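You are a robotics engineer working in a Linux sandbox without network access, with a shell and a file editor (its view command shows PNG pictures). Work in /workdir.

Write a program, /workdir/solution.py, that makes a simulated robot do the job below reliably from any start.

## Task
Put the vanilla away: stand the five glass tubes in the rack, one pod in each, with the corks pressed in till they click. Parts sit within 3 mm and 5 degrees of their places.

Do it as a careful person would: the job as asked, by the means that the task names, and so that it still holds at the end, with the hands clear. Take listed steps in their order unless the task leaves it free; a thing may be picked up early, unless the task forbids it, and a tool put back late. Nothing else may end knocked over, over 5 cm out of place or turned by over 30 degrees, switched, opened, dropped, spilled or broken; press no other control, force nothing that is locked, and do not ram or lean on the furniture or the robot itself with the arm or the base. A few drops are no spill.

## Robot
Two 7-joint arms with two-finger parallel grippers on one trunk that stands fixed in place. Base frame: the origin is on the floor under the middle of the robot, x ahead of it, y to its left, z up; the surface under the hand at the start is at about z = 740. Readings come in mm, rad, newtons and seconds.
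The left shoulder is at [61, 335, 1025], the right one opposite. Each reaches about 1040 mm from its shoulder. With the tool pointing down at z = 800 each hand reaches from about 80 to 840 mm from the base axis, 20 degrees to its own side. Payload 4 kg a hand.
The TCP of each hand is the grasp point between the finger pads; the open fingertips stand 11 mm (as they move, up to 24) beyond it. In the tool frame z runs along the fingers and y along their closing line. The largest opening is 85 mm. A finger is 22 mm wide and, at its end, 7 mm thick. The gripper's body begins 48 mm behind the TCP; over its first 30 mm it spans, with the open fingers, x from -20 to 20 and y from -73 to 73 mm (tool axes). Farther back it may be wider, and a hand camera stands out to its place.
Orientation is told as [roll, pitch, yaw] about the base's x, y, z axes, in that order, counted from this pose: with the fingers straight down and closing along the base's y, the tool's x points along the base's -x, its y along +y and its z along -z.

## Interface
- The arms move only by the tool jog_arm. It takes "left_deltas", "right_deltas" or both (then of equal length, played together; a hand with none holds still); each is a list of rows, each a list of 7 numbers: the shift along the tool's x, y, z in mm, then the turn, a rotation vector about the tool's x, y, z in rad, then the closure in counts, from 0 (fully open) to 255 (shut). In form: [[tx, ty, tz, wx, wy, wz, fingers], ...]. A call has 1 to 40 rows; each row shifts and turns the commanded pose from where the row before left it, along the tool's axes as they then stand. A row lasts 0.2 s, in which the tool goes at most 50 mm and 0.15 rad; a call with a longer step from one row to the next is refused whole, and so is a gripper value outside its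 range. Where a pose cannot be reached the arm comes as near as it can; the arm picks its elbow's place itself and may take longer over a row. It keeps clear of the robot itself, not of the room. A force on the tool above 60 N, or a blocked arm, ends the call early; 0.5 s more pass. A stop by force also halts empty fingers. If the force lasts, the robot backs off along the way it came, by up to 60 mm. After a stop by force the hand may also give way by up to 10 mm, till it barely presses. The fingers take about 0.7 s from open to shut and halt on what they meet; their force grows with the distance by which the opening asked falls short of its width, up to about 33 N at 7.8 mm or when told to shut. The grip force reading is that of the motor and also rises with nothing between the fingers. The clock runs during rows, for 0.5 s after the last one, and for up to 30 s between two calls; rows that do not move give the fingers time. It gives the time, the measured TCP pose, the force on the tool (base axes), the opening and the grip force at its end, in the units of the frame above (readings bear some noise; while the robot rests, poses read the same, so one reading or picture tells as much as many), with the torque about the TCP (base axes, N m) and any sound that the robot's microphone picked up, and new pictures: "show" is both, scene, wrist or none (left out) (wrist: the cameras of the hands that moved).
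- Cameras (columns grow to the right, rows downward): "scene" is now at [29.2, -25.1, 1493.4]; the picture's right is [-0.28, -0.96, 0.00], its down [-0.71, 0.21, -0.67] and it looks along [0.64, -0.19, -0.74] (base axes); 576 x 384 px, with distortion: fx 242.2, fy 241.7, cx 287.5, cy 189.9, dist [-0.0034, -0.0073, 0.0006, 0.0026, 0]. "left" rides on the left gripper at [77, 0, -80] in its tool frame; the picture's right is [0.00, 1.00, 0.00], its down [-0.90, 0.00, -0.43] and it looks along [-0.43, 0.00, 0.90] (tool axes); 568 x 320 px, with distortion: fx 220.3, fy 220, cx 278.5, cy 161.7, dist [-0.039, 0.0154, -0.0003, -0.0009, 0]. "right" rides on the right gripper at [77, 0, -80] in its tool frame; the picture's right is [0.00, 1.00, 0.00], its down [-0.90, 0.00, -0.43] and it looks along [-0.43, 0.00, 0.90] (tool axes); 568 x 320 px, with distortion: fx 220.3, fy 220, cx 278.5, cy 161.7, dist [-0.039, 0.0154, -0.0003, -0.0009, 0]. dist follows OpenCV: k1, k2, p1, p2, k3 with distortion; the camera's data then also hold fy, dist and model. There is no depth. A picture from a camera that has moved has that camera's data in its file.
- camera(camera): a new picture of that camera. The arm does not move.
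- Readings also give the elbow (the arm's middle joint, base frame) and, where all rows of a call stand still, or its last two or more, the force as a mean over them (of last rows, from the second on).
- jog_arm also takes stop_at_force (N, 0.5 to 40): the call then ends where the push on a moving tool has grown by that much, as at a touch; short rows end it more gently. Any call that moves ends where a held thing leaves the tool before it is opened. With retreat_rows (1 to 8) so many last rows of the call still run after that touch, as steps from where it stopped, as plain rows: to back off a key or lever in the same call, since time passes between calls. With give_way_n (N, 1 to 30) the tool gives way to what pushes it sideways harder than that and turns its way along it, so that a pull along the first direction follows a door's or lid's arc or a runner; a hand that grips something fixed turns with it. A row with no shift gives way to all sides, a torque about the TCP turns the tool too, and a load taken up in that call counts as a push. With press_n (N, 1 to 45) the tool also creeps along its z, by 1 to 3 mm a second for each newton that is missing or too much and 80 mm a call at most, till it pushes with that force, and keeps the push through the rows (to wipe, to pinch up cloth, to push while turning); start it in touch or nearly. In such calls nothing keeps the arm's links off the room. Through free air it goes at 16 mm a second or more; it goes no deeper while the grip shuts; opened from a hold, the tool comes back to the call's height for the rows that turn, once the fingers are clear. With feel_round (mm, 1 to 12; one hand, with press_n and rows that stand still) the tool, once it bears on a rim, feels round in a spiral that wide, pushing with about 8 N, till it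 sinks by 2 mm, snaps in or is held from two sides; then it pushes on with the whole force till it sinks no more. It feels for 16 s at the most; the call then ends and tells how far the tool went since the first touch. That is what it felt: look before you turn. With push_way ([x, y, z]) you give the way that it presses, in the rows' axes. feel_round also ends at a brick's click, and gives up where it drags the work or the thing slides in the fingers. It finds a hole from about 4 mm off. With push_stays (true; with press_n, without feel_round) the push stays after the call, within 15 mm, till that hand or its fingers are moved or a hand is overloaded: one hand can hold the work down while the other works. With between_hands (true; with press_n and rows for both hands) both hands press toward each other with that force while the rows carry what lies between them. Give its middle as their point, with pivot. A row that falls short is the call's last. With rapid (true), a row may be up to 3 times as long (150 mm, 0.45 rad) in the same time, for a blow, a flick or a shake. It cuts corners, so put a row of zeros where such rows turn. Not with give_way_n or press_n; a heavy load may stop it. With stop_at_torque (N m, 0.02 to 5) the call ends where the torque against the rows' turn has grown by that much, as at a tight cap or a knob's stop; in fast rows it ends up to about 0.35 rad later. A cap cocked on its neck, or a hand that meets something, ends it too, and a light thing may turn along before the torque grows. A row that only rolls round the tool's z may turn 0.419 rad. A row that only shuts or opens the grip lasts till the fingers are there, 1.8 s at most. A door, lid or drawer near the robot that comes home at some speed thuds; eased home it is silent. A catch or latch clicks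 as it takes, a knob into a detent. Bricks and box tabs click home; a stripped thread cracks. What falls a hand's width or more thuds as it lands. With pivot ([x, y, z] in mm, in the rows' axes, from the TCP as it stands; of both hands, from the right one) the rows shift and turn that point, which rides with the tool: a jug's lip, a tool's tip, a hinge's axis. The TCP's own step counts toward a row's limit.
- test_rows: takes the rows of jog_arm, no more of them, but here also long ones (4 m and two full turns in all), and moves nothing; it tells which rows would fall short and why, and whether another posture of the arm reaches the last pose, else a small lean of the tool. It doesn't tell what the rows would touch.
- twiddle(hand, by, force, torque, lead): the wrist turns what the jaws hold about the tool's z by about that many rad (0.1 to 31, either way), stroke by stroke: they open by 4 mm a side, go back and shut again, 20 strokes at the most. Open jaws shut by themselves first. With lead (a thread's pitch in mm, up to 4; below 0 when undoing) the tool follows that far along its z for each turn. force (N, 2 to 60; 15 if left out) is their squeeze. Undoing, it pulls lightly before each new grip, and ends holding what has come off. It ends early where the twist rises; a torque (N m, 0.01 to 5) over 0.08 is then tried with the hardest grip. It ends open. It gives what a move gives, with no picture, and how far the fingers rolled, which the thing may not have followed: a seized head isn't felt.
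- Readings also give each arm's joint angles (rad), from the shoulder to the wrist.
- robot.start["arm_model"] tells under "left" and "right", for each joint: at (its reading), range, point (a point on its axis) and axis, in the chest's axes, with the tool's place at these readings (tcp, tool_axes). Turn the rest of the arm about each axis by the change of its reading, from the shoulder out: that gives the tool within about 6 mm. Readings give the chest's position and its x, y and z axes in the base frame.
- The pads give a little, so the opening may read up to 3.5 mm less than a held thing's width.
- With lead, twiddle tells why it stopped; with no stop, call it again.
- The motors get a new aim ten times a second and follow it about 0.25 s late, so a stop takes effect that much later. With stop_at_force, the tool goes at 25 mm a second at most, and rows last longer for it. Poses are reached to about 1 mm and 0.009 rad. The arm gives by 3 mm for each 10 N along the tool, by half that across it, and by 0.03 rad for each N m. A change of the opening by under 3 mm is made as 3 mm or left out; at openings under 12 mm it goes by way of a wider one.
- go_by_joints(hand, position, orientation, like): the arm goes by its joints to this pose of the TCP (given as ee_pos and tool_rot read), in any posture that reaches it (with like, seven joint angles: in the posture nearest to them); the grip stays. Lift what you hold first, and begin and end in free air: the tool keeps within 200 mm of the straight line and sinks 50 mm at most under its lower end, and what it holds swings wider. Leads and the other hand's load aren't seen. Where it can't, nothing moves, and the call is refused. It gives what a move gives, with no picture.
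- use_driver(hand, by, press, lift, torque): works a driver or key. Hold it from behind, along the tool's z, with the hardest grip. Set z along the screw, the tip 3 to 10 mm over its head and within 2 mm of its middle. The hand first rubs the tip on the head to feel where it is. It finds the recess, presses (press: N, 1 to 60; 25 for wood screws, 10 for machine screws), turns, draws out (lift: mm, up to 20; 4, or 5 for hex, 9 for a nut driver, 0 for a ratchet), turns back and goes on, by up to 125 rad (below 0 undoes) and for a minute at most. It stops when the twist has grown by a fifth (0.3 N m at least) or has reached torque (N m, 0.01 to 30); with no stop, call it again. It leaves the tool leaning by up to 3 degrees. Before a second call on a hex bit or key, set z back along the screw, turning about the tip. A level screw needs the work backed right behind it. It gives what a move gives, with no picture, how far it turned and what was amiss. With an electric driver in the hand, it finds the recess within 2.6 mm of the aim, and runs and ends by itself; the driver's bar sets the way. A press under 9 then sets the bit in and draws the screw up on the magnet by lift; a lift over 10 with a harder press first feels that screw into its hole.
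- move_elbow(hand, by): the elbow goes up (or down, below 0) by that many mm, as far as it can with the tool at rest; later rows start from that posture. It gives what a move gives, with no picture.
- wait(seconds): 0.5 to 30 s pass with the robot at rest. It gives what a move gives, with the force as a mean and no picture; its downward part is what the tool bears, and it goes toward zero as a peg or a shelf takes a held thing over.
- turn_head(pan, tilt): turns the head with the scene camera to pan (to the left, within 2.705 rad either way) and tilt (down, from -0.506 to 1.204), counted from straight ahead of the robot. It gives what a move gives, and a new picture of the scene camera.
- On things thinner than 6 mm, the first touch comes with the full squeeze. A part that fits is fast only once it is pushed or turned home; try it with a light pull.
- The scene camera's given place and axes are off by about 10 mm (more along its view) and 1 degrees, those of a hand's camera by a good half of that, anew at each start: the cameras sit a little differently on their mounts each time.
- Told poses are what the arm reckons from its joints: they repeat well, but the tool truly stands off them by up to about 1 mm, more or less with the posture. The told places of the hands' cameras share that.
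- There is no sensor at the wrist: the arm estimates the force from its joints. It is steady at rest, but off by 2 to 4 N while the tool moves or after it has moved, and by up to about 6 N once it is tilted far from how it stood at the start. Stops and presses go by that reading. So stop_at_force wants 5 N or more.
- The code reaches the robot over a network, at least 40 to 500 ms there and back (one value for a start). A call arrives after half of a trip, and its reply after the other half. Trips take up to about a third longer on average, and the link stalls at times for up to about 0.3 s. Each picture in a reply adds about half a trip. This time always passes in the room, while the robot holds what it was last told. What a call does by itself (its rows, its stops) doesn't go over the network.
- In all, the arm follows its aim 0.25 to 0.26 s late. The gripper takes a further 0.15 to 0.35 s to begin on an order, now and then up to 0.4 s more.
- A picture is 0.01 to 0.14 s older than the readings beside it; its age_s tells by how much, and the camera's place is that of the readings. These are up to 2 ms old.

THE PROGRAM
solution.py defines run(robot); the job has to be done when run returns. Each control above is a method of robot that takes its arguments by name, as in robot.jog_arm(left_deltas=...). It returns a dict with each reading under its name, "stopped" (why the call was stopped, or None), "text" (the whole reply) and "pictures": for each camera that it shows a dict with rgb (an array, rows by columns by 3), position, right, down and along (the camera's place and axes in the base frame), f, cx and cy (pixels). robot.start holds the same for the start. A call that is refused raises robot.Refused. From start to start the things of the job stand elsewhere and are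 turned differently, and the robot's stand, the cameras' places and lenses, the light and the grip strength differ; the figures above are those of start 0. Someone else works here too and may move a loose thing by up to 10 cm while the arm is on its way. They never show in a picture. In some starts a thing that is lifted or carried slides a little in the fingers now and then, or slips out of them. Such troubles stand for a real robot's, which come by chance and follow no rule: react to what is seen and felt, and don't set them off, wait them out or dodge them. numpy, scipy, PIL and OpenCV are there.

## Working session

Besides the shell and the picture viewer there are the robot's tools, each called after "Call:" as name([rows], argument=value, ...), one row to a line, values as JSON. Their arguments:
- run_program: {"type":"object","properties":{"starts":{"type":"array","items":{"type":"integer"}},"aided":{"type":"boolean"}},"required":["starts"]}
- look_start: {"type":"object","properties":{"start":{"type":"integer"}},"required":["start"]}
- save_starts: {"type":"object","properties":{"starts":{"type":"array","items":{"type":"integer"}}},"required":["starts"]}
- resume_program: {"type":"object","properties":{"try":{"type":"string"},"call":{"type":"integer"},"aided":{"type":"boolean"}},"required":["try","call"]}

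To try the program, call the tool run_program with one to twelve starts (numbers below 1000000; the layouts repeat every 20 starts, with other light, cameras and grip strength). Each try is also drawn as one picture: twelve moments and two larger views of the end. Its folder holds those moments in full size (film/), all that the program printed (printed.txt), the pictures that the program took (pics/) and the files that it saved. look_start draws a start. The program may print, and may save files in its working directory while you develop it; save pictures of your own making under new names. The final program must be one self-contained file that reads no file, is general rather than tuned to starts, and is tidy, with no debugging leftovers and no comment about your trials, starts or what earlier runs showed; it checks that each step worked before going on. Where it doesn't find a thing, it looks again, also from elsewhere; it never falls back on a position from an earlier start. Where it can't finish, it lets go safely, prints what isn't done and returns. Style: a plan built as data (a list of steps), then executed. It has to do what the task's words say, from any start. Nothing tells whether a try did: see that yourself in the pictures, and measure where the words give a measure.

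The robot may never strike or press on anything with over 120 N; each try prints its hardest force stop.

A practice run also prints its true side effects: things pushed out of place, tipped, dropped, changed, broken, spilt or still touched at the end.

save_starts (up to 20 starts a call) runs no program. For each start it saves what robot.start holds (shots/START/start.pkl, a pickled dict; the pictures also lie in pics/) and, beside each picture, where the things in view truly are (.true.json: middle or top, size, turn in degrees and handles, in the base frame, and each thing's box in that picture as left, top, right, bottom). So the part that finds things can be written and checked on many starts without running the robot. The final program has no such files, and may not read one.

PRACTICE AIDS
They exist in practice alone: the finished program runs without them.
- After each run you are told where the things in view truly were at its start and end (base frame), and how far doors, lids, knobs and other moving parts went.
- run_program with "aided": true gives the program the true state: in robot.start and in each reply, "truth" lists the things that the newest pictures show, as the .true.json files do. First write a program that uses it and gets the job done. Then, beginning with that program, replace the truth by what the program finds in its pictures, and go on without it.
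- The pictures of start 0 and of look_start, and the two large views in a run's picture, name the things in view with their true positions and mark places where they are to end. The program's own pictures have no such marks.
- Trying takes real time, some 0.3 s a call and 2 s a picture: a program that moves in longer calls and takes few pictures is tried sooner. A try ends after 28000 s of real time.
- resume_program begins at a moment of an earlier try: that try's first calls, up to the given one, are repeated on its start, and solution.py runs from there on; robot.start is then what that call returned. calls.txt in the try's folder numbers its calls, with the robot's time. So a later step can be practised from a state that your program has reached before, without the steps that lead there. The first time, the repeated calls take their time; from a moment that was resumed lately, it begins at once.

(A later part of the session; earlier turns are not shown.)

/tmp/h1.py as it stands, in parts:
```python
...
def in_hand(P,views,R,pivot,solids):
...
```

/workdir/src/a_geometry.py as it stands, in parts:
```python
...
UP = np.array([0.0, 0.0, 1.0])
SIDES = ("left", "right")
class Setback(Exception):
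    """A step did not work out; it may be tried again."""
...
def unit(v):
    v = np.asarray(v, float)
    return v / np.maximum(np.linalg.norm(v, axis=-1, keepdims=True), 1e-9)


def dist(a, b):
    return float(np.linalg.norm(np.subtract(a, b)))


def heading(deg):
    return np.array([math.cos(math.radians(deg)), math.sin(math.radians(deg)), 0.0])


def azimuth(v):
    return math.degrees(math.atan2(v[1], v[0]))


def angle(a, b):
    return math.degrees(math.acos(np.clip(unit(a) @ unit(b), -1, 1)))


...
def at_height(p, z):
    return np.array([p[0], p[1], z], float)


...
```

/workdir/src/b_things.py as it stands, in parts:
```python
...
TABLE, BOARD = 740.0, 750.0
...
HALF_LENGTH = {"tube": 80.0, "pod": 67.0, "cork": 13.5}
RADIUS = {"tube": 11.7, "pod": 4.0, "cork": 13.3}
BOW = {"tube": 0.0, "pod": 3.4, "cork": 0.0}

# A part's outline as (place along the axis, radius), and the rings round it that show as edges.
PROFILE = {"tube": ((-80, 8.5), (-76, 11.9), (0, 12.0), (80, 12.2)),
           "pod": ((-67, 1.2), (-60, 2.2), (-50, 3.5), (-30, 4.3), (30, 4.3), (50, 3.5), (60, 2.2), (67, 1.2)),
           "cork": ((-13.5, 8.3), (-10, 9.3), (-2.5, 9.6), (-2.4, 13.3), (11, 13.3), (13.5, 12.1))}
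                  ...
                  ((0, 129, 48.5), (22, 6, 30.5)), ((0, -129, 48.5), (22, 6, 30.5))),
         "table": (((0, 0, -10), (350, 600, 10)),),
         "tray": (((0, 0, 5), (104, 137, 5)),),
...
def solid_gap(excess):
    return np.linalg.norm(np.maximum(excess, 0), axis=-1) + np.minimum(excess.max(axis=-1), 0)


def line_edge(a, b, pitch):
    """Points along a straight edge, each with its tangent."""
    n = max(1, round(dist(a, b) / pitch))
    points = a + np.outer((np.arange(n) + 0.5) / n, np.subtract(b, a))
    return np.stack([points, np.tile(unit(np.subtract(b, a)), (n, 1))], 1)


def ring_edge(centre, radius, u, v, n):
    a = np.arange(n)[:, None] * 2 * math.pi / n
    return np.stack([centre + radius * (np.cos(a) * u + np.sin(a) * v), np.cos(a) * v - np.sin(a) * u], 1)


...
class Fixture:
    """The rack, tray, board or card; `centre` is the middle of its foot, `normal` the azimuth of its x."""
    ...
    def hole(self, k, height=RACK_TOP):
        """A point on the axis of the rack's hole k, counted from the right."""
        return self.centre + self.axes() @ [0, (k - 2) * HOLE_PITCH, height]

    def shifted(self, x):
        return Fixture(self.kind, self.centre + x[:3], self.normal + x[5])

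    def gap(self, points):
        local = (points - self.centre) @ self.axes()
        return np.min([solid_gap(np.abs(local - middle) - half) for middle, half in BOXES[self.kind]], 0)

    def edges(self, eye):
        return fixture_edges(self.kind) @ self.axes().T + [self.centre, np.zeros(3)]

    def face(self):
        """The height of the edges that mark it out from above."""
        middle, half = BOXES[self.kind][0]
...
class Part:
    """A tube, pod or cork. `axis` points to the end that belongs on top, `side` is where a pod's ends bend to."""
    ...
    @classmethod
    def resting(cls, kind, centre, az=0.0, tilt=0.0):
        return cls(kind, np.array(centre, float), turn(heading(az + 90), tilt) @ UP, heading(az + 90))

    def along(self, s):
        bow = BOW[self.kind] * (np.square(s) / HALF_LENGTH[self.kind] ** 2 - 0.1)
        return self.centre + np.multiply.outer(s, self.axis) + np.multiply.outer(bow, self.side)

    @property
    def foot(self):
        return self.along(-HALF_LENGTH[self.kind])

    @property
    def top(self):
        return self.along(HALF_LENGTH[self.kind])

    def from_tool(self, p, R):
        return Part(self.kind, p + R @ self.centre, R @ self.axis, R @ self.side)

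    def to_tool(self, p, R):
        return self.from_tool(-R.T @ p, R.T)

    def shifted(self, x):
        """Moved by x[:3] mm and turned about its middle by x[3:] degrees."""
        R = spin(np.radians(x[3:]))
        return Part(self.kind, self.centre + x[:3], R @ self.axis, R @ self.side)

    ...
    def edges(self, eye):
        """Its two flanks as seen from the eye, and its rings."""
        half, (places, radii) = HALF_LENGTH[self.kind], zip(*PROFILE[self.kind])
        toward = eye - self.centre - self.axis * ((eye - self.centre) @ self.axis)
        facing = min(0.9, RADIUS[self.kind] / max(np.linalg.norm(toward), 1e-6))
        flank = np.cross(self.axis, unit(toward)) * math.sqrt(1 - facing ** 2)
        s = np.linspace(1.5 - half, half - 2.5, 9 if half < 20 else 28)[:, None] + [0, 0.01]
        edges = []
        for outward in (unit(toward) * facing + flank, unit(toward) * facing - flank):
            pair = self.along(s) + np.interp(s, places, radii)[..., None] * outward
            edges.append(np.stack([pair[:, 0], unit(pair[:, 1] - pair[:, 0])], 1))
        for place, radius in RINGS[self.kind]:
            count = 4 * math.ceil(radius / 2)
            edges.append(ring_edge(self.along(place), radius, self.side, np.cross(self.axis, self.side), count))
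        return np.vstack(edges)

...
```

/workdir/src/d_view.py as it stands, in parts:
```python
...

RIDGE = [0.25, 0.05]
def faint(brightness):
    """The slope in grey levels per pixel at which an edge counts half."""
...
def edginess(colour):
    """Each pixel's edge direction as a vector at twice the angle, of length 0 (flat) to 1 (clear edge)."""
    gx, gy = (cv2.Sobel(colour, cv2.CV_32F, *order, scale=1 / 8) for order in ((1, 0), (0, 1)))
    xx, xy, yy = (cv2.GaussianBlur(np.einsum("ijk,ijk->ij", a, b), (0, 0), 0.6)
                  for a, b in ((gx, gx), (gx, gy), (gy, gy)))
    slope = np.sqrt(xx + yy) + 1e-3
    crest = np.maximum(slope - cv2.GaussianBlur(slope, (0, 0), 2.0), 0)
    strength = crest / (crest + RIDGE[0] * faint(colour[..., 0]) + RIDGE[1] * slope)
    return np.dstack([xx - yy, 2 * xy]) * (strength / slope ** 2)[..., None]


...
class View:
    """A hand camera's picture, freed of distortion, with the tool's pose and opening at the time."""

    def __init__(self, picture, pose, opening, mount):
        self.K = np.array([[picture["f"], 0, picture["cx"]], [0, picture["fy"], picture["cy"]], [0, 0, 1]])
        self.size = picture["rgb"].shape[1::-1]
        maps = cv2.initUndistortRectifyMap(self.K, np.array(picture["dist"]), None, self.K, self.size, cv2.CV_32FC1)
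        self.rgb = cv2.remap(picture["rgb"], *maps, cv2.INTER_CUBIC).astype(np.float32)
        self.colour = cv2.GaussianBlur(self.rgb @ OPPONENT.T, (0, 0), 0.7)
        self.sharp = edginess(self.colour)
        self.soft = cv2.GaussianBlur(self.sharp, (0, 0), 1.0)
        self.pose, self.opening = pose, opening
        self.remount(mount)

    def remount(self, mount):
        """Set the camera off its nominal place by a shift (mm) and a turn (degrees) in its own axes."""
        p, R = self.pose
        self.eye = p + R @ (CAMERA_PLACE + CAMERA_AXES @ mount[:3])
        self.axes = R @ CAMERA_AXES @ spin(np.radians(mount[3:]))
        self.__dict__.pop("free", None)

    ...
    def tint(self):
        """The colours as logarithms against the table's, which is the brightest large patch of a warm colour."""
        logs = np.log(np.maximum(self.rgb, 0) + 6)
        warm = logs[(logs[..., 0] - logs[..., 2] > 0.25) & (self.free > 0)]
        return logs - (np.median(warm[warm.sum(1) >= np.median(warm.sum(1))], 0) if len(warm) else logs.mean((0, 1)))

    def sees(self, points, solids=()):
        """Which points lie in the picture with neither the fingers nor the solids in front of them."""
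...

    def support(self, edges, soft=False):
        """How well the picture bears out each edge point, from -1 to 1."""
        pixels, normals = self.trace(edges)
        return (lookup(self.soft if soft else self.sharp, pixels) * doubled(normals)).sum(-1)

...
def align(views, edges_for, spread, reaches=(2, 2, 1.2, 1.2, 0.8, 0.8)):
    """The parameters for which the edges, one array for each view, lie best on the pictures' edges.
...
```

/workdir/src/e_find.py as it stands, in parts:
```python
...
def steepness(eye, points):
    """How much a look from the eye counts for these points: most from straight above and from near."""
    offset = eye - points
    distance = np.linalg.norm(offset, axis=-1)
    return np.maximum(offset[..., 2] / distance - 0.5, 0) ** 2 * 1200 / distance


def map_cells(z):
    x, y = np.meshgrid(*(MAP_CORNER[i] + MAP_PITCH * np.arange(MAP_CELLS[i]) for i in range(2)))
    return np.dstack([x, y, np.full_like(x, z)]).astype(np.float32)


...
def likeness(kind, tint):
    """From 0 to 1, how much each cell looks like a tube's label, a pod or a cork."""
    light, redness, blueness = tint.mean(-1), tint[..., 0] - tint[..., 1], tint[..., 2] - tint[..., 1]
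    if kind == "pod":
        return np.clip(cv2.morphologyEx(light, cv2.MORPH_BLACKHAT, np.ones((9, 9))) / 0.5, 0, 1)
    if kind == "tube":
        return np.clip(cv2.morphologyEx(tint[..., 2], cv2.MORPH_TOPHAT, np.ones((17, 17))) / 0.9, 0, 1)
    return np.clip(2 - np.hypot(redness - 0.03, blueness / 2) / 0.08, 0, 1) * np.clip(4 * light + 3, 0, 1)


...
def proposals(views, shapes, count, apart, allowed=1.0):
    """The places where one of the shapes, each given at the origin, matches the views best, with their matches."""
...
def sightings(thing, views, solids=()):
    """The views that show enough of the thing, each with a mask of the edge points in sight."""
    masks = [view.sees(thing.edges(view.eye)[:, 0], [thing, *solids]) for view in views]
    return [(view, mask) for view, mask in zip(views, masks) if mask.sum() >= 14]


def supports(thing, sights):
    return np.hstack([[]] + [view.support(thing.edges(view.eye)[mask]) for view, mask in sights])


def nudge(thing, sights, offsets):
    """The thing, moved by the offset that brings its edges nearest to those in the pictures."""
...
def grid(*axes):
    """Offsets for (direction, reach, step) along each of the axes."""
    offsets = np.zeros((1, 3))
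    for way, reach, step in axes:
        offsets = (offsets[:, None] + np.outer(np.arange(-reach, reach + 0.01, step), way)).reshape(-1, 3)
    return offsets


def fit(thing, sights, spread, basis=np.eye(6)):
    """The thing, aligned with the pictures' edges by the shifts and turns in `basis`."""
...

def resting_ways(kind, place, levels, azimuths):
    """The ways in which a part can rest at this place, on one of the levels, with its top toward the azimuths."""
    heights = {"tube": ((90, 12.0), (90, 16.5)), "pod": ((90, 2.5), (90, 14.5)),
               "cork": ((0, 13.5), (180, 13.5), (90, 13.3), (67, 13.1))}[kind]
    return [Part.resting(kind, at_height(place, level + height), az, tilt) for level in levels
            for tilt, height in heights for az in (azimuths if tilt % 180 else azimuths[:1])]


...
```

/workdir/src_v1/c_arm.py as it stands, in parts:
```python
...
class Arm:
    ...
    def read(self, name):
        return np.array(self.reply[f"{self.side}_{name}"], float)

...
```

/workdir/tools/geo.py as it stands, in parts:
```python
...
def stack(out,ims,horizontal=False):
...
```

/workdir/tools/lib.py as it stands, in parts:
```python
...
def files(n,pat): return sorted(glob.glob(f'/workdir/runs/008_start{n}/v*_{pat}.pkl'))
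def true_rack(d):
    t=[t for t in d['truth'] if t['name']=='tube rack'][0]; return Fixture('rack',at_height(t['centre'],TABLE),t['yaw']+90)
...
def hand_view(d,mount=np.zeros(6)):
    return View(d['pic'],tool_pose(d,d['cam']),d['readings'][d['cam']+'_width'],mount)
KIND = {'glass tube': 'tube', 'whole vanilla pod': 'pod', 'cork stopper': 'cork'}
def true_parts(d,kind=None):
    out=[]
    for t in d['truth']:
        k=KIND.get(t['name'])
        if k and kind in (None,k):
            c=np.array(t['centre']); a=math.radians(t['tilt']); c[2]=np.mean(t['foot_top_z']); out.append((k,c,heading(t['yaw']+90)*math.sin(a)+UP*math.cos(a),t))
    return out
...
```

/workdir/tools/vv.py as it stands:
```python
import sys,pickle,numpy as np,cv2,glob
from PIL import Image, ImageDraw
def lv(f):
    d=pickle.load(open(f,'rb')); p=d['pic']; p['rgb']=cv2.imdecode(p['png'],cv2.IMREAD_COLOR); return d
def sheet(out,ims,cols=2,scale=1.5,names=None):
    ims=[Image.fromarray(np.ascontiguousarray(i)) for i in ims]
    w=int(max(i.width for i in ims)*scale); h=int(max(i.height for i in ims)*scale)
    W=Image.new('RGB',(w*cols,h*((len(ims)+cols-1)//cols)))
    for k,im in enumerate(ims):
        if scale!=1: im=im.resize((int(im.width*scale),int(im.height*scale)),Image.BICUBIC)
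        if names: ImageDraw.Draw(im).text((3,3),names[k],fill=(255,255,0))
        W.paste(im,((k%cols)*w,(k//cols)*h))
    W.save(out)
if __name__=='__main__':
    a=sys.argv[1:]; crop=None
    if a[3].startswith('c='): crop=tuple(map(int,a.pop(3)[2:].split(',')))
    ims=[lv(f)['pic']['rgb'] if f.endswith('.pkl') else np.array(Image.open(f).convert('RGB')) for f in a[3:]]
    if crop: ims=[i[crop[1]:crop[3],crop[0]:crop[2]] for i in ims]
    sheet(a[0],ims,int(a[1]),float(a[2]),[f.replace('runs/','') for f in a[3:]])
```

View /workdir/out/a.png

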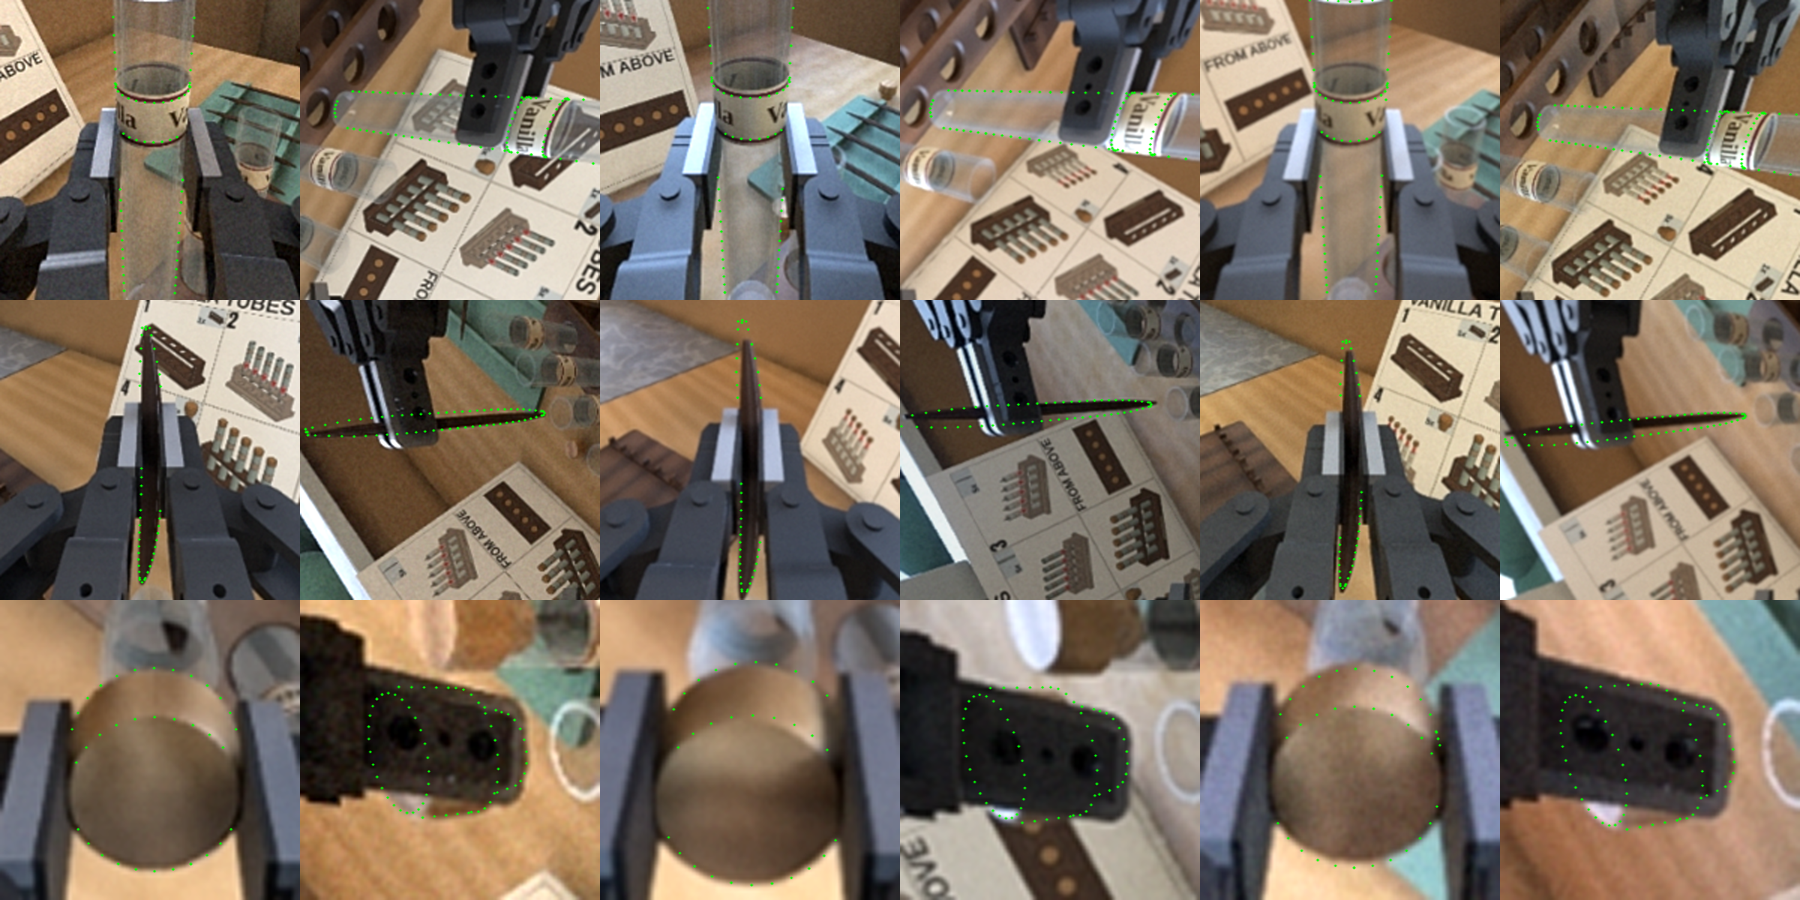

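```bash
cd /workdir; python3 - <<'EOF'
s=open('src/b_things.py').read()
s=s.replace('''BOW = {"tube": 0.0, "pod": 3.4, "cork": 0.0}
''','''BOW = {"tube": 0.0, "pod": 3.4, "cork": 0.0}
FLATNESS = {"tube": 1.0, "pod": 0.6, "cork": 1.0}
''')
s=s.replace('''    def gap(self, points):
        s = (points - self.centre) @ self.axis
        across = np.linalg.norm(points - self.along(s), axis=-1) - np.interp(s, *zip(*PROFILE[self.kind]))
        return solid_gap(np.stack([across, np.abs(s) - HALF_LENGTH[self.kind]], -1))

    def cloud(self):
        half = HALF_LENGTH[self.kind]
        ring = ring_edge(0, RADIUS[self.kind], self.side, np.cross(self.axis, self.side), 4)[:, 0]
''','''    def section(self):
        """The half axes of its cross-section at radius 1."""
        return np.array([self.side, np.cross(self.axis, self.side) * FLATNESS[self.kind]])

    def gap(self, points):
        s = (points - self.centre) @ self.axis
        across = np.linalg.norm((points - self.along(s)) @ np.linalg.pinv(self.section()), axis=-1)
        return solid_gap(np.stack([across - np.interp(s, *zip(*PROFILE[self.kind])),
                                   np.abs(s) - HALF_LENGTH[self.kind]], -1))

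    def cloud(self):
        half, ring = HALF_LENGTH[self.kind], ring_edge(0, RADIUS[self.kind], *self.section(), 4)[:, 0]
''')
s=s.replace('''        toward = eye - self.centre - self.axis * ((eye - self.centre) @ self.axis)
        facing = min(0.9, RADIUS[self.kind] / max(np.linalg.norm(toward), 1e-6))
        flank = np.cross(self.axis, unit(toward)) * math.sqrt(1 - facing ** 2)
''','''        section = self.section()
        u, v = section @ (eye - self.centre) / [1, FLATNESS[self.kind] ** 2]
        facing, spread = math.atan2(v, u), math.acos(RADIUS[self.kind] / max(math.hypot(u, v), 15.0))
''').replace('''        for outward in (unit(toward) * facing + flank, unit(toward) * facing - flank):
            pair = self.along(s) + np.interp(s, places, radii)[..., None] * outward
''','''        for a in (facing + spread, facing - spread):
            pair = self.along(s) + np.interp(s, places, radii)[..., None] * ([math.cos(a), math.sin(a)] @ section)
''').replace('''            count = 4 * math.ceil(radius / 2)
            edges.append(ring_edge(self.along(place), radius, self.side, np.cross(self.axis, self.side), count))
''','''            edges.append(ring_edge(self.along(place), radius, *section, max(8, 4 * math.ceil(radius / 2))))
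''')
s=s.replace('''    @property
    def foot(self):''','''    @property
    def az(self):
        return azimuth(self.side) - 90

    @property
    def lying(self):
        return abs(self.axis[2]) < 0.8

    @property
    def foot(self):''')
s=s.replace('''    def section(self):''','''    def pivoted(self, s, R):
        """Turned by R about the place s on its axis."""
        pivot = self.along(s)
        return self.from_tool(pivot - R @ pivot, R)

    def section(self):''')
open('src/b_things.py','w').write(s)

s=open('src/d_view.py').read()
s=s.replace('RIDGE = [0.25, 0.05]\n','').replace('RIDGE[0]','0.25').replace('RIDGE[1]','0.05')
s=s.replace('''    def __init__(self, picture, pose, opening, mount):''','''    def __init__(self, picture, side, pose, opening, mount):''').replace("self.pose, self.opening = pose, opening","self.side, self.pose, self.opening = side, pose, opening")
s=s.replace('''    def support(self, edges, soft=False):''','''    def support(self, edges):''').replace("self.soft if soft else self.sharp","self.sharp")
open('src/d_view.py','w').write(s)
s=open('tools/lib.py').read()
s=s.replace("View(d['pic'],tool_pose","View(d['pic'],d['cam'],tool_pose")
open('tools/lib.py','w').write(s)

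s=open('src/e_find.py').read()
s=s.replace('''    return np.clip(2 - np.hypot(redness - 0.03, blueness / 2) / 0.08, 0, 1) * np.clip(4 * light + 3, 0, 1)
''','''    wooden = np.clip(2 - np.hypot(redness - 0.03, blueness / 2) / 0.08, 0, 1) * np.clip(4 * light + 3, 0, 1)
    disc = cv2.getStructuringElement(cv2.MORPH_ELLIPSE, (17, 17))
    return wooden * np.clip(cv2.morphologyEx(tint[..., 0] + 2 * redness, cv2.MORPH_TOPHAT, disc) / 0.15, 0, 1)
''')
s=s[:s.index('def resting_ways')]+'''def best_fit(rivals, views, solids, offsets, spread, basis=np.eye(6), favour=lambda thing: 0.0):
    """The rival that the views bear out best once it is aligned with them, and its mean support."""
    nudged = [nudge(rival, sightings(rival, views, solids), offsets) for rival in rivals]
    results = []
    for _, thing in sorted(nudged, key=lambda entry: -entry[0] - favour(entry[1]))[:4]:
        thing = fit(thing, sightings(thing, views, solids), spread, basis)
        support = supports(thing, sightings(thing, views, solids))
        results.append(((support - 0.1).sum() + favour(thing), thing, float(support.sum() / (len(support) + 3))))
    return max(results, key=lambda entry: entry[0])[1:]


def pad_edges(view):
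    """The edges of the wide open finger pads, where they stood for this view."""
    lines = (((-11, 42.5, 5), (-11, 42.5, -24)), ((11, 43.85, 5), (11, 43.85, -25)), ((11, 48.95, 6), (11, 48.95, -25)),
             ((11, 44.5, 6.75), (11, 48, 6.75)), ((11, 44.5, -27.45), (11, 48, -27.45)),
             ((-8, 42.5, 10.05), (8, 42.5, 10.05)))
    p, R = view.pose
    edges = np.vstack([line_edge(*np.multiply(line, [1, sign, 1]), 1.2) for line in lines for sign in (1, -1)])
    return edges @ R.T + [p, np.zeros(3)]


def calibrate(views, rack):
    """The cameras' mounts and the rack's place for which the rack and the pads lie right in all the views."""
    masks = [view.sees(rack.edges(view.eye)[:, 0], [rack]) for view in views]
    pads = [pad_edges(view) for view in views]

    def unpack(x):
        return dict(zip(SIDES, (x[:6], x[6:12]))), rack.shifted([x[12], x[13], 0, 0, 0, x[14]])

    def edges_for(x):
        mounts, moved = unpack(x)
        for view in views:
            view.remount(mounts[view.side])
        return [np.vstack([moved.edges(view.eye)[mask], pad]) for view, mask, pad in zip(views, masks, pads)]

    reaches = (8, 8, 8, 6, 6, 5, 4, 3, 3, 2, 2, 1.2, 1.2, 0.8, 0.8, 0.8)
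    return unpack(align(views, edges_for, 2 * [5, 5, 5, 1, 1, 1] + [10, 10, 3], reaches))
'''
open('src/e_find.py','w').write(s)
EOF
cat > src/f_scene.py <<'EOF'


# ---------------------------------------------------------------- what is where

X, Y = np.eye(3)[:2]
FLAT_SPREAD = [3, 3, 0.01, 0.01, 0.01, 2]
# How a part rests, as (tilt from upright, height of its middle over the surface).
RESTS = {"tube": ((90, 16.5), (90, 12.0)), "pod": ((90, 14.5), (90, 2.5)),
         "cork": ((0, 13.5), (180, 13.5), (90, 13.3), (67, 13.1))}
PLACED_HEIGHT = {"tube": 98.0, "pod": 89.0, "cork": 180.5}
# The least mean support for a thing to count as seen.
SEEN = {"rack": 0.2, "table": 0.1, "tray": 0.15, "board": 0.15, "card": 0.2, "tube": 0.25, "pod": 0.25, "cork": 0.17}


class Scene:
    """The fixtures, the parts that lie about, and the (kind, hole) of those that are in place."""

    def __init__(self):
        self.fixtures, self.loose, self.placed, self.doubts = {}, [], set(), []

    @property
    def rack(self):
        return self.fixtures["rack"]

    def goal(self, kind, hole):
        return Part.resting(kind, self.rack.hole(hole, PLACED_HEIGHT[kind]), self.rack.normal)

    def standing(self, but=None):
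        """The tubes and corks in the rack, except those at one hole."""
        return [self.goal(kind, hole) for kind, hole in sorted(self.placed) if kind != "pod" and hole != but]

    def level(self, place):
        """The height of the surface under a place."""
        trays = [self.fixtures[kind] for kind in ("tray", "board") if kind in self.fixtures]
        return BOARD if any(tray.gap(at_height(place, TABLE + 5)) < 4 for tray in trays) else TABLE

    def guesses(self, views, kind):
        """The likeliest places of a fixture."""
        allowed, heights = 1.0, (-10, 0, 10) if kind == "rack" else (0,)
        turns = {"rack": range(-50, 51, 2), "table": range(-8, 9), "card": range(-25, 26)}.get(kind, range(-30, 31, 2))
        if kind == "card":
            allowed = (map_cells(TABLE) - self.rack.centre)[..., 0] > 100
        shapes = [Fixture(kind, UP * (TABLE + z), normal) for normal in turns for z in heights]
        return [replace(guess, centre=at_height(guess.centre, TABLE))
                for _, guess in proposals(views, shapes, 3, 30, allowed)]

    def find_fixture(self, views, kind):
        rivals = self.guesses(views, kind) + [self.fixtures[kind]] if kind in self.fixtures else self.guesses(views, kind)
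        found, support = best_fit(rivals, views, self.standing(), grid((X, 3, 1.5), (Y, 3, 1.5)), FLAT_SPREAD)
        if support < SEEN[kind]:
            raise Setback(f"the {kind} was not found")
        self.fixtures[kind] = found

    def find_parts(self, views, kind, count):
        """The `count` likeliest loose parts of a kind, the surest first."""
        allowed = (self.fixtures["table"].gap(map_cells(TABLE - 10)) < -8) & (self.rack.gap(map_cells(TABLE + 10)) > 2)
        allowed &= self.fixtures["card"].gap(map_cells(TABLE + 10)) > 5
        if kind == "cork":
            shapes = [Part.resting(kind, UP * (level + 13.5)) for level in (TABLE, BOARD)]
            shapes += [Part.resting(kind, UP * (TABLE + 16), az, 80) for az in range(0, 360, 20)]
        else:
            shapes = [Part.resting(kind, UP * (TABLE + z), az, 90) for az in range(0, 360, 4) for z in (25, 9)]
        found = []
        for match, rough in proposals(views, shapes, count + 4, 24 if kind == "cork" else 35, allowed):
            near = [view for view in views if view.sees(rough.centre[None], [self.rack])[0]]
            near = sorted(near, key=lambda view: -steepness(view.eye, rough.centre))[:3]
            part, support = self.identify(rough, near, 8, upright=True)
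            doubts = sum(dist(place[:2], part.centre[:2]) < 15 for place in self.doubts)
            found.append((match * support / (1 + doubts), part))
        parts = []
        for _, part in sorted(found, key=lambda entry: -entry[0]):
            if all(dist(part.centre, other.centre) > 1.5 * RADIUS[kind] + 5 for other in parts):
                parts.append(part)
        return parts[:count]

    def take_stock(self, views, in_hand):
        for kind in ("rack", "table", "tray", "board", "card"):
            self.find_fixture(views, kind)
        self.loose = []
        for kind in RESTS:
            count = 5 - sum(placed == kind for placed, _ in self.placed) - in_hand.count(kind)
            self.loose += self.find_parts(views, kind, count) if count else []

    def identify(self, rough, views, reach, upright=False):
        """How a part rests within `reach` of its rough place, and its mean support."""
        kind, way = rough.kind, heading(rough.az)
        level, solids = self.level(rough.centre), [self.rack, *self.standing()]
        if kind == "cork":
            ways = [(az, *rest) for rest in RESTS[kind][:1 if upright else 4]
                    for az in (range(0, 360, 20) if rest[0] % 180 else (0,))]
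            offsets, spread = grid((X, reach, 1.5), (Y, reach, 1.5)), [3, 3, 1, 0.1, 0.1, 8]
        else:
            ways = [(rough.az + az + flip, *rest) for rest in RESTS[kind] for az in (-2.5, 0, 2.5) for flip in (0, 180)]
            offsets, spread = grid((way, 2 * reach, 2), (np.cross(UP, way), reach, 1.5)), [3, 3, 2, 0.5, 0.5, 3]
        rivals = [Part.resting(kind, at_height(rough.centre, level + height), az, tilt) for az, tilt, height in ways]
        return best_fit(rivals, views, solids, offsets, spread)
EOF
cat > /tmp/f6.py <<'EOF'
exec(open('/workdir/tools/lib.py').read())
M=mounts(); ims=[]
for n in map(int,sys.argv[1:]):
    t=time.time()
    S=[hand_view(lv(f)) for s in SIDES for f in files(n,'survey_'+s)]; C=[hand_view(lv(f)) for s in SIDES for f in files(n,'calib_'+s)]
    D=lv(files(n,'survey_scene')[0]); T=true_rack(D); sc=Scene()
    g=sc.guesses(S,'rack')[0]; m,rack=calibrate(C,g)
    print(n,'rough',g.centre-T.centre,'cal',rack.centre-T.centre,round(rack.normal-T.normal,2),'dmount',np.abs(m['left']-M[n,'left']).max().round(2),np.abs(m['right']-M[n,'right']).max().round(2),[round(float(supports(rack,sightings(rack,[v])).mean()),2) for v in C],'%.0fs'%(time.time()-t))
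    for v in S: v.remount(m[v.side])
    sc.fixtures['rack']=rack
    bf=best_fit; log=[]
    def best_fit(*a,**k):
        r=bf(*a,**k)
        if isinstance(r[0],Fixture): print('   ',r[0].kind,r[0].centre,round(r[0].normal,1),round(r[1],2),end='')
        return r
    SEEN['card']=0
    sc.take_stock(S+C,[]); best_fit=bf; print()
    for kind in RESTS:
        TT=true_parts(D,kind); print('   ',kind,['%.0f,%.0f'%min((dist(P.centre,t[1]),angle(P.axis,t[2])) for t in TT) for P in sc.loose if P.kind==kind],end='')
    print('%.0fs'%(time.time()-t))
EOF
(OMP_NUM_THREADS=1 python3 /tmp/f6.py 2 3 4 5 7 > /tmp/o1 2>&1 & OMP_NUM_THREADS=1 python3 /tmp/f6.py 8 9 10 11 12 13 > /tmp/o2 2>&1; wait); cat /tmp/o1 /tmp/o2
```

```text
2 rough [ 1. -5.  0.] cal [ 0.04 -1.11  0.  ] -0.47 dmount 3.14 0.31 [0.36, 0.33, 0.41, 0.33, 0.52, 0.44, 0.53, 0.27] 5s
    rack [623.    45.99 740.  ] -9.5 0.39    table [748.57  60.97 740.  ] 0.1 0.35    tray [635.12 359.61 740.  ] -1.5 0.4    board [ 622.55 -259.21  740.  ] 0.0 0.28    card [828.75  81.23 740.  ] 3.1 0.63
    tube ['2,0', '2,0', '3,0', '3,0', '2,0']    pod ['2,0', '2,0', '2,0', '2,0', '820,1']    cork ['1,0', '1,0', '1,0', '1,0', '4,0']38s
3 rough [-6.  6.  0.] cal [-0.08 -0.77  0.  ] -0.45 dmount 3.27 0.1 [0.47, 0.38, 0.45, 0.36, 0.58, 0.47, 0.54, 0.44] 4s
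    rack [593.96 -46.69 740.  ] -4.5 0.47    table [748.97 -43.79 740.  ] -0.1 0.38    tray [609.37 263.97 740.  ] 5.8 0.39    board [ 639.56 -338.55  740.  ] 3.1 0.28    card [845.94 -32.71 740.  ] -5.1 0.51
    tube ['10,0', '3,0', '8,0', '6,0', '5,0']    pod ['1,0', '1,0', '4,0', '793,2', '815,3']    cork ['1,0', '1,0', '1,0', '1,0', '1,0']38s
4 rough [0. 2. 0.] cal [0.69 0.11 0.  ] 0.21 dmount 7.19 5.77 [0.42, 0.34, 0.32, 0.43, 0.37, 0.42, 0.47, 0.23] 5s
    rack [612.67  72.08 740.  ] -5.8 0.32    table [747.04  68.15 740.  ] -0.1 0.18    tray [606.6 365.7 740. ] 0.2 0.19    board [ 631.34 -243.72  740.  ] -9.5 0.2    card [841.26  66.17 740.  ] 4.5 0.31
    tube ['7,1', '6,0', '3,2', '5,1', '7,1']    pod ['4,1', '791,12', '789,12', '797,12', '3,1']    cork ['2,0', '4,0', '5,0', '6,69', '107,0']38s
5 rough [4. 0. 0.] cal [ 0.14 -0.2   0.  ] -0.05 dmount 0.16 0.87 [0.57, 0.46, 0.59, 0.52, 0.46, 0.19, 0.54, 0.34] 5s
    rack [648.2   59.68 740.  ] -0.0 0.44    table [799.3   57.83 740.  ] -0.0 0.5    tray [684.4  370.34 740.  ] 10.6 0.35    board [ 657.99 -246.11  740.  ] -0.1 0.23    card [899.61 120.48 740.  ] -8.9 0.21
    tube ['1,0', '1,0', '1,1', '2,0', '6,1']    pod ['4,0', '3,0', '3,0', '818,177', '4,0']    cork ['4,0', '3,0', '3,0', '2,0', '52,0']38s
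7 rough [ 2. -1.  0.] cal [ 0.13 -0.05  0.  ] -0.29 dmount 0.41 0.1 [0.5, 0.36, 0.42, 0.52, 0.41, 0.52] 5s
    rack [550.15  48.91 740.  ] -14.3 0.45    table [699.5   60.36 740.  ] 0.0 0.53    tray [562.89 361.18 740.  ] -4.4 0.45    board [ 557.84 -245.66  740.  ] 0.0 0.37    card [761.09  34.77 740.  ] -6.1 0.59
    tube ['3,0', '1,1', '1,0', '1,0', '1,2']    pod ['1,0', '1,0', '820,1', '813,177', '814,179']    cork ['2,0', '1,0', '2,0', '1,0', '64,0']37s
8 rough [-3. -2.  0.] cal [0.51 0.12 0.  ] -0.32 dmount 0.19 0.77 [0.54, 0.4, 0.53, 0.31, 0.35, 0.24, 0.34, 0.27] 5s
    rack [601.51 -38.08 740.  ] -5.3 0.37    table [750.9  -42.49 740.  ] -0.2 0.46    tray [597.14 267.78 740.  ] 1.1 0.31    board [ 587.22 -351.69  740.  ] -3.0 0.3    card [838.91 -14.2  740.  ] -7.7 0.56
    tube ['2,0', '2,0', '2,0', '3,0', '1,0']    pod ['3,0', '813,3', '660,175', '826,176', '813,3']    cork ['1,0', '1,0', '3,0', '2,0', '3,0']38s
9 rough [-2.  5.  0.] cal [-0.06  0.39  0.  ] 0.03 dmount 0.13 3.16 [0.48, 0.46, 0.53, 0.48, 0.43, 0.42, 0.47, 0.37] 4s
    rack [605.87   5.31 740.  ] 1.0 0.44    table [748.69  14.22 740.  ] 0.3 0.37    tray [643.19 324.8  740.  ] -4.9 0.38    board [ 608.99 -294.94  740.  ] 0.3 0.3    card [844.57  23.96 740.  ] 5.2 0.52
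    tube ['1,0', '1,0', '2,0', '1,0', '2,0']    pod ['5,0', '794,0', '815,180', '10,0', '812,179']    cork ['2,0', '4,0', '2,0', '1,0', '7,0']39s
10 rough [4. 4. 0.] cal [-0.56 -0.53  0.  ] -0.58 dmount 0.18 0.24 [0.47, 0.41, 0.51, 0.45, 0.37, 0.45] 5s
    rack [539.54 -54.24 740.  ] 0.4 0.46    table [699.03 -38.35 740.  ] -0.0 0.63    tray [579.2  268.92 740.  ] 8.9 0.44    board [ 561.77 -341.98  740.  ] -1.0 0.33    card [773.72 -51.95 740.  ] -6.6 0.71
    tube ['2,0', '2,0', '1,0', '1,0', '2,0']    pod ['1,0', '1,0', '1,0', '806,1', '803,1']    cork ['1,0', '1,0', '1,0', '1,0', '102,0']36s
11 rough [1. 2. 0.] cal [-0.15  0.21  0.  ] 0.22 dmount 0.1 0.22 [0.48, 0.39, 0.53, 0.51, 0.43, 0.55] 4s
    rack [564.98   2.21 740.  ] 0.2 0.49    table [699.59   9.6  740.  ] 0.1 0.61    tray [567.18 324.32 740.  ] -4.1 0.48    board [ 591.04 -291.11  740.  ] 2.1 0.35    card [792.25  58.13 740.  ] -6.1 0.73
    tube ['0,0', '0,0', '3,0', '1,1', '1,1']    pod ['2,0', '2,0', '2,0', '815,178', '805,2']    cork ['1,0', '1,0', '1,0', '2,66', '0,0']35s
12 rough [-2. -7.  0.] cal [ 0.28 -0.39  0.  ] -0.06 dmount 0.07 0.04 [0.58, 0.5, 0.58, 0.53, 0.46, 0.51] 4s
    rack [540.35 -37.45 740.  ] -3.1 0.51    table [700.35 -40.51 740.  ] 0.0 0.62    tray [595.68 278.45 740.  ] -12.0 0.5    board [ 586.86 -358.04  740.  ] 13.1 0.37    card [810.82 -10.58 740.  ] 1.7 0.64
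    tube ['1,0', '1,0', '1,0', '1,0', '1,0']    pod ['2,0', '1,0', '2,0', '816,13', '808,167']    cork ['1,0', '1,0', '1,0', '1,0', '1,0']37s
13 rough [-6.  6.  0.] cal [-0.37  0.3   0.  ] 0.06 dmount 0.12 0.03 [0.42, 0.39, 0.5, 0.38, 0.53, 0.44, 0.51, 0.41] 5s
    rack [597.63  10.31 740.  ] 0.1 0.47    table [748.74  11.39 740.  ] 0.1 0.57    tray [639.92 313.55 740.  ] 6.8 0.45    board [ 607.98 -295.51  740.  ] 0.2 0.32    card [858.94 -14.67 740.  ] 0.2 0.7
    tube ['2,0', '2,0', '1,0', '1,0', '2,0']    pod ['2,0', '1,0', '1,0', '805,0', '800,180']    cork ['1,0', '0,0', '0,0', '1,0', '2,65']41s
```

```bash
cd /workdir; python3 - <<'EOF'
s=open('src/e_find.py').read()
s=s[:s.index('def calibrate')]+'''def calibrate(views, rack):
    """One camera's mount and the rack's place for which the rack and the pads lie right in all the views.

    Also gives the mean support of the worse of the two.
    """
    masks = [view.sees(rack.edges(view.eye)[:, 0], [rack]) for view in views]
    pads = [pad_edges(view) for view in views]

    def moved(x):
        return rack.shifted([x[6], x[7], 0, 0, 0, x[8]])

    def edges_for(x, with_pads):
        for view in views:
            view.remount(x[:6])
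        return [np.vstack([moved(x).edges(view.eye)[mask], *[pad] * with_pads])
                for view, mask, pad in zip(views, masks, pads)]

    def refined(x, with_pads, reaches):
        return x + align(views, lambda dx: edges_for(x + dx, with_pads), [5, 5, 5, 1, 1, 1, 10, 10, 3], reaches)

    def support(x):
        edges = edges_for(x, False)
        return [np.hstack([view.support(e) for view, e in zip(views, group)]).mean() for group in (edges, pads)]

    rough = refined(np.zeros(9), False, (8, 8, 6, 5, 4, 3, 3, 2, 2, 1.2))
    starts = [rough + depth * np.eye(9)[2] for depth in (-4, 0, 4)]
    x = max((refined(start, True, (4, 3, 3, 2, 2, 1.2, 1.2, 0.8, 0.8)) for start in starts), key=lambda x: sum(support(x)))
    return x[:6], moved(x), min(support(x))
'''
open('src/e_find.py','w').write(s)
s=open('src/f_scene.py').read()
s=s.replace('''        allowed = (self.fixtures["table"].gap(map_cells(TABLE - 10)) < -8) & (self.rack.gap(map_cells(TABLE + 10)) > 2)
        allowed &= self.fixtures["card"].gap(map_cells(TABLE + 10)) > 5
''','''        allowed = self.fixtures["table"].gap(map_cells(TABLE - 50)) < (-8 if kind == "cork" else -30)
        for tall in ("rack", "card"):
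            allowed &= self.fixtures[tall].gap(map_cells(TABLE + 10)) > 3
''')
open('src/f_scene.py','w').write(s)
s=open('src/b_things.py').read()
s=s.replace('(((0, 0, -10), (350, 600, 10)),)','(((0, 0, -50), (350, 600, 50)),)')
open('src/b_things.py','w').write(s)
s=open('/tmp/f6.py').read()
s=s.replace("m,rack=calibrate(C,g)","R={h:calibrate([v for v in C if v.side==h],g) for h in SIDES}; m={h:R[h][0] for h in R}; rack=Fixture('rack',(R['left'][1].centre+R['right'][1].centre)/2,(R['left'][1].normal+R['right'][1].normal)/2); print([round(float(r[2]),2) for r in R.values()],R['left'][1].centre-R['right'][1].centre,end=' ')")
open('/tmp/f6.py','w').write(s)
EOF
(OMP_NUM_THREADS=1 python3 /tmp/f6.py 2 3 4 5 7 > /tmp/o1 2>&1 & OMP_NUM_THREADS=1 python3 /tmp/f6.py 8 9 10 11 12 13 > /tmp/o2 2>&1; wait); cat /tmp/o1 /tmp/o2 | grep -v table
```

```text
[0.42, 0.44] [0.19 0.72 0.  ] 2 rough [ 1. -5.  0.] cal [ 0.1  -0.83  0.  ] -0.52 dmount 0.02 0.03 [0.44, 0.35, 0.47, 0.43, 0.51, 0.43, 0.52, 0.26] 5s
    tube ['1,0', '1,0', '1,0', '1,0', '1,0']    pod ['2,0', '2,0', '2,0', '1,0', '1,0']    cork ['1,0', '1,0', '1,0', '1,0', '1,0']44s
[0.49, 0.51] [0.28 0.56 0.  ] 3 rough [-6.  6.  0.] cal [ 0.03 -0.58  0.  ] -0.3 dmount 0.05 0.02 [0.54, 0.42, 0.56, 0.42, 0.57, 0.46, 0.51, 0.43] 5s
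    tube ['1,0', '1,0', '2,1', '1,0', '1,0']    pod ['1,0', '1,0', '1,0', '2,0', '1,0']    cork ['1,0', '4,0', '1,0', '1,0', '2,0']42s
[0.52, 0.44] [-0.45  0.06  0.  ] 4 rough [0. 2. 0.] cal [-0.06 -0.25  0.  ] -0.03 dmount 0.03 0.03 [0.54, 0.44, 0.54, 0.53, 0.42, 0.45, 0.5, 0.38] 5s
    tube ['2,1', '3,0', '2,0', '2,0', '0,1']    pod ['2,0', '3,0', '2,0', '3,0', '2,0']    cork ['1,0', '1,0', '1,0', '7,0', '4,69']41s
[0.53, 0.45] [ 1.61 -1.45  0.  ] 5 rough [4. 0. 0.] cal [-0.69  0.39  0.  ] 0.09 dmount 0.02 0.01 [0.48, 0.39, 0.49, 0.45, 0.51, 0.43, 0.49, 0.34] 5s
    tube ['1,1', '1,0', '1,1', '1,0', '2,2']    pod ['2,0', '2,0', '3,0', '2,0', '2,0']    cork ['1,0', '1,0', '2,0', '1,0', '52,0']42s
[0.45, 0.49] [-1.01  0.48  0.  ] 7 rough [ 2. -1.  0.] cal [-0.12  0.09  0.  ] -0.26 dmount 0.01 0.03 [0.47, 0.4, 0.44, 0.49, 0.39, 0.49] 5s
    tube ['2,0', '2,1', '0,0', '1,0', '1,2']    pod ['0,0', '1,0', '0,0', '1,0', '2,0']    cork ['1,0', '1,0', '2,0', '1,0', '65,0']40s
[0.44, 0.35] [1.5  1.41 0.  ] 8 rough [-3. -2.  0.] cal [ 0.01 -0.64  0.  ] -0.32 dmount 0.04 0.03 [0.47, 0.35, 0.46, 0.41, 0.3, 0.32, 0.39, 0.26] 6s
    tube ['2,1', '2,1', '4,0', '2,0', '3,1']    pod ['4,0', '2,1', '3,0', '3,0', '2,1']    cork ['1,0', '1,0', '1,0', '1,0', '2,0']44s
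[0.48, 0.48] [0.23 1.13 0.  ] 9 rough [-2.  5.  0.] cal [-0.19  0.23  0.  ] -0.13 dmount 0.06 0.03 [0.47, 0.46, 0.52, 0.47, 0.46, 0.45, 0.53, 0.42] 5s
    tube ['1,0', '2,0', '1,0', '1,0', '3,0']    pod ['0,0', '1,0', '1,0', '1,0', '1,0']    cork ['0,0', '2,0', '1,0', '1,0', '9,0']42s
[0.47, 0.45] [-0.89 -0.67  0.  ] 10 rough [4. 4. 0.] cal [-0.46 -0.38  0.  ] -0.56 dmount 0.01 0.04 [0.45, 0.41, 0.51, 0.44, 0.38, 0.46] 5s
    tube ['2,0', '1,0', '1,0', '1,0', '1,0']    pod ['1,0', '1,0', '1,0', '1,0', '1,0']    cork ['1,0', '1,0', '0,0', '1,0', '521,0']39s
[0.47, 0.5] [ 0.11 -1.55  0.  ] 11 rough [1. 2. 0.] cal [-0.11  0.47  0.  ] 0.23 dmount 0.01 0.04 [0.47, 0.38, 0.52, 0.51, 0.44, 0.54] 5s
    tube ['1,0', '0,0', '1,0', '3,0', '1,1']    pod ['1,0', '2,0', '1,0', '2,0', '2,0']    cork ['1,0', '1,0', '1,0', '2,66', '0,0']39s
[0.55, 0.5] [-0.11  0.41  0.  ] 12 rough [-2. -7.  0.] cal [ 0.29 -0.42  0.  ] -0.07 dmount 0.03 0.02 [0.58, 0.5, 0.58, 0.53, 0.46, 0.51] 5s
    tube ['0,0', '1,0', '1,0', '1,0', '1,0']    pod ['1,0', '2,0', '2,0', '1,0', '2,0']    cork ['1,0', '1,0', '1,0', '1,0', '1,0']40s
[0.42, 0.47] [ 0.16 -0.48  0.  ] 13 rough [-6.  6.  0.] cal [-0.36  0.27  0.  ] 0.05 dmount 0.01 0.01 [0.43, 0.39, 0.49, 0.38, 0.53, 0.44, 0.51, 0.41] 5s
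    tube ['2,0', '2,0', '1,0', '1,0', '2,0']    pod ['1,0', '1,0', '1,0', '1,1', '2,0']    cork ['1,0', '0,0', '0,0', '1,0', '2,65']42s
```

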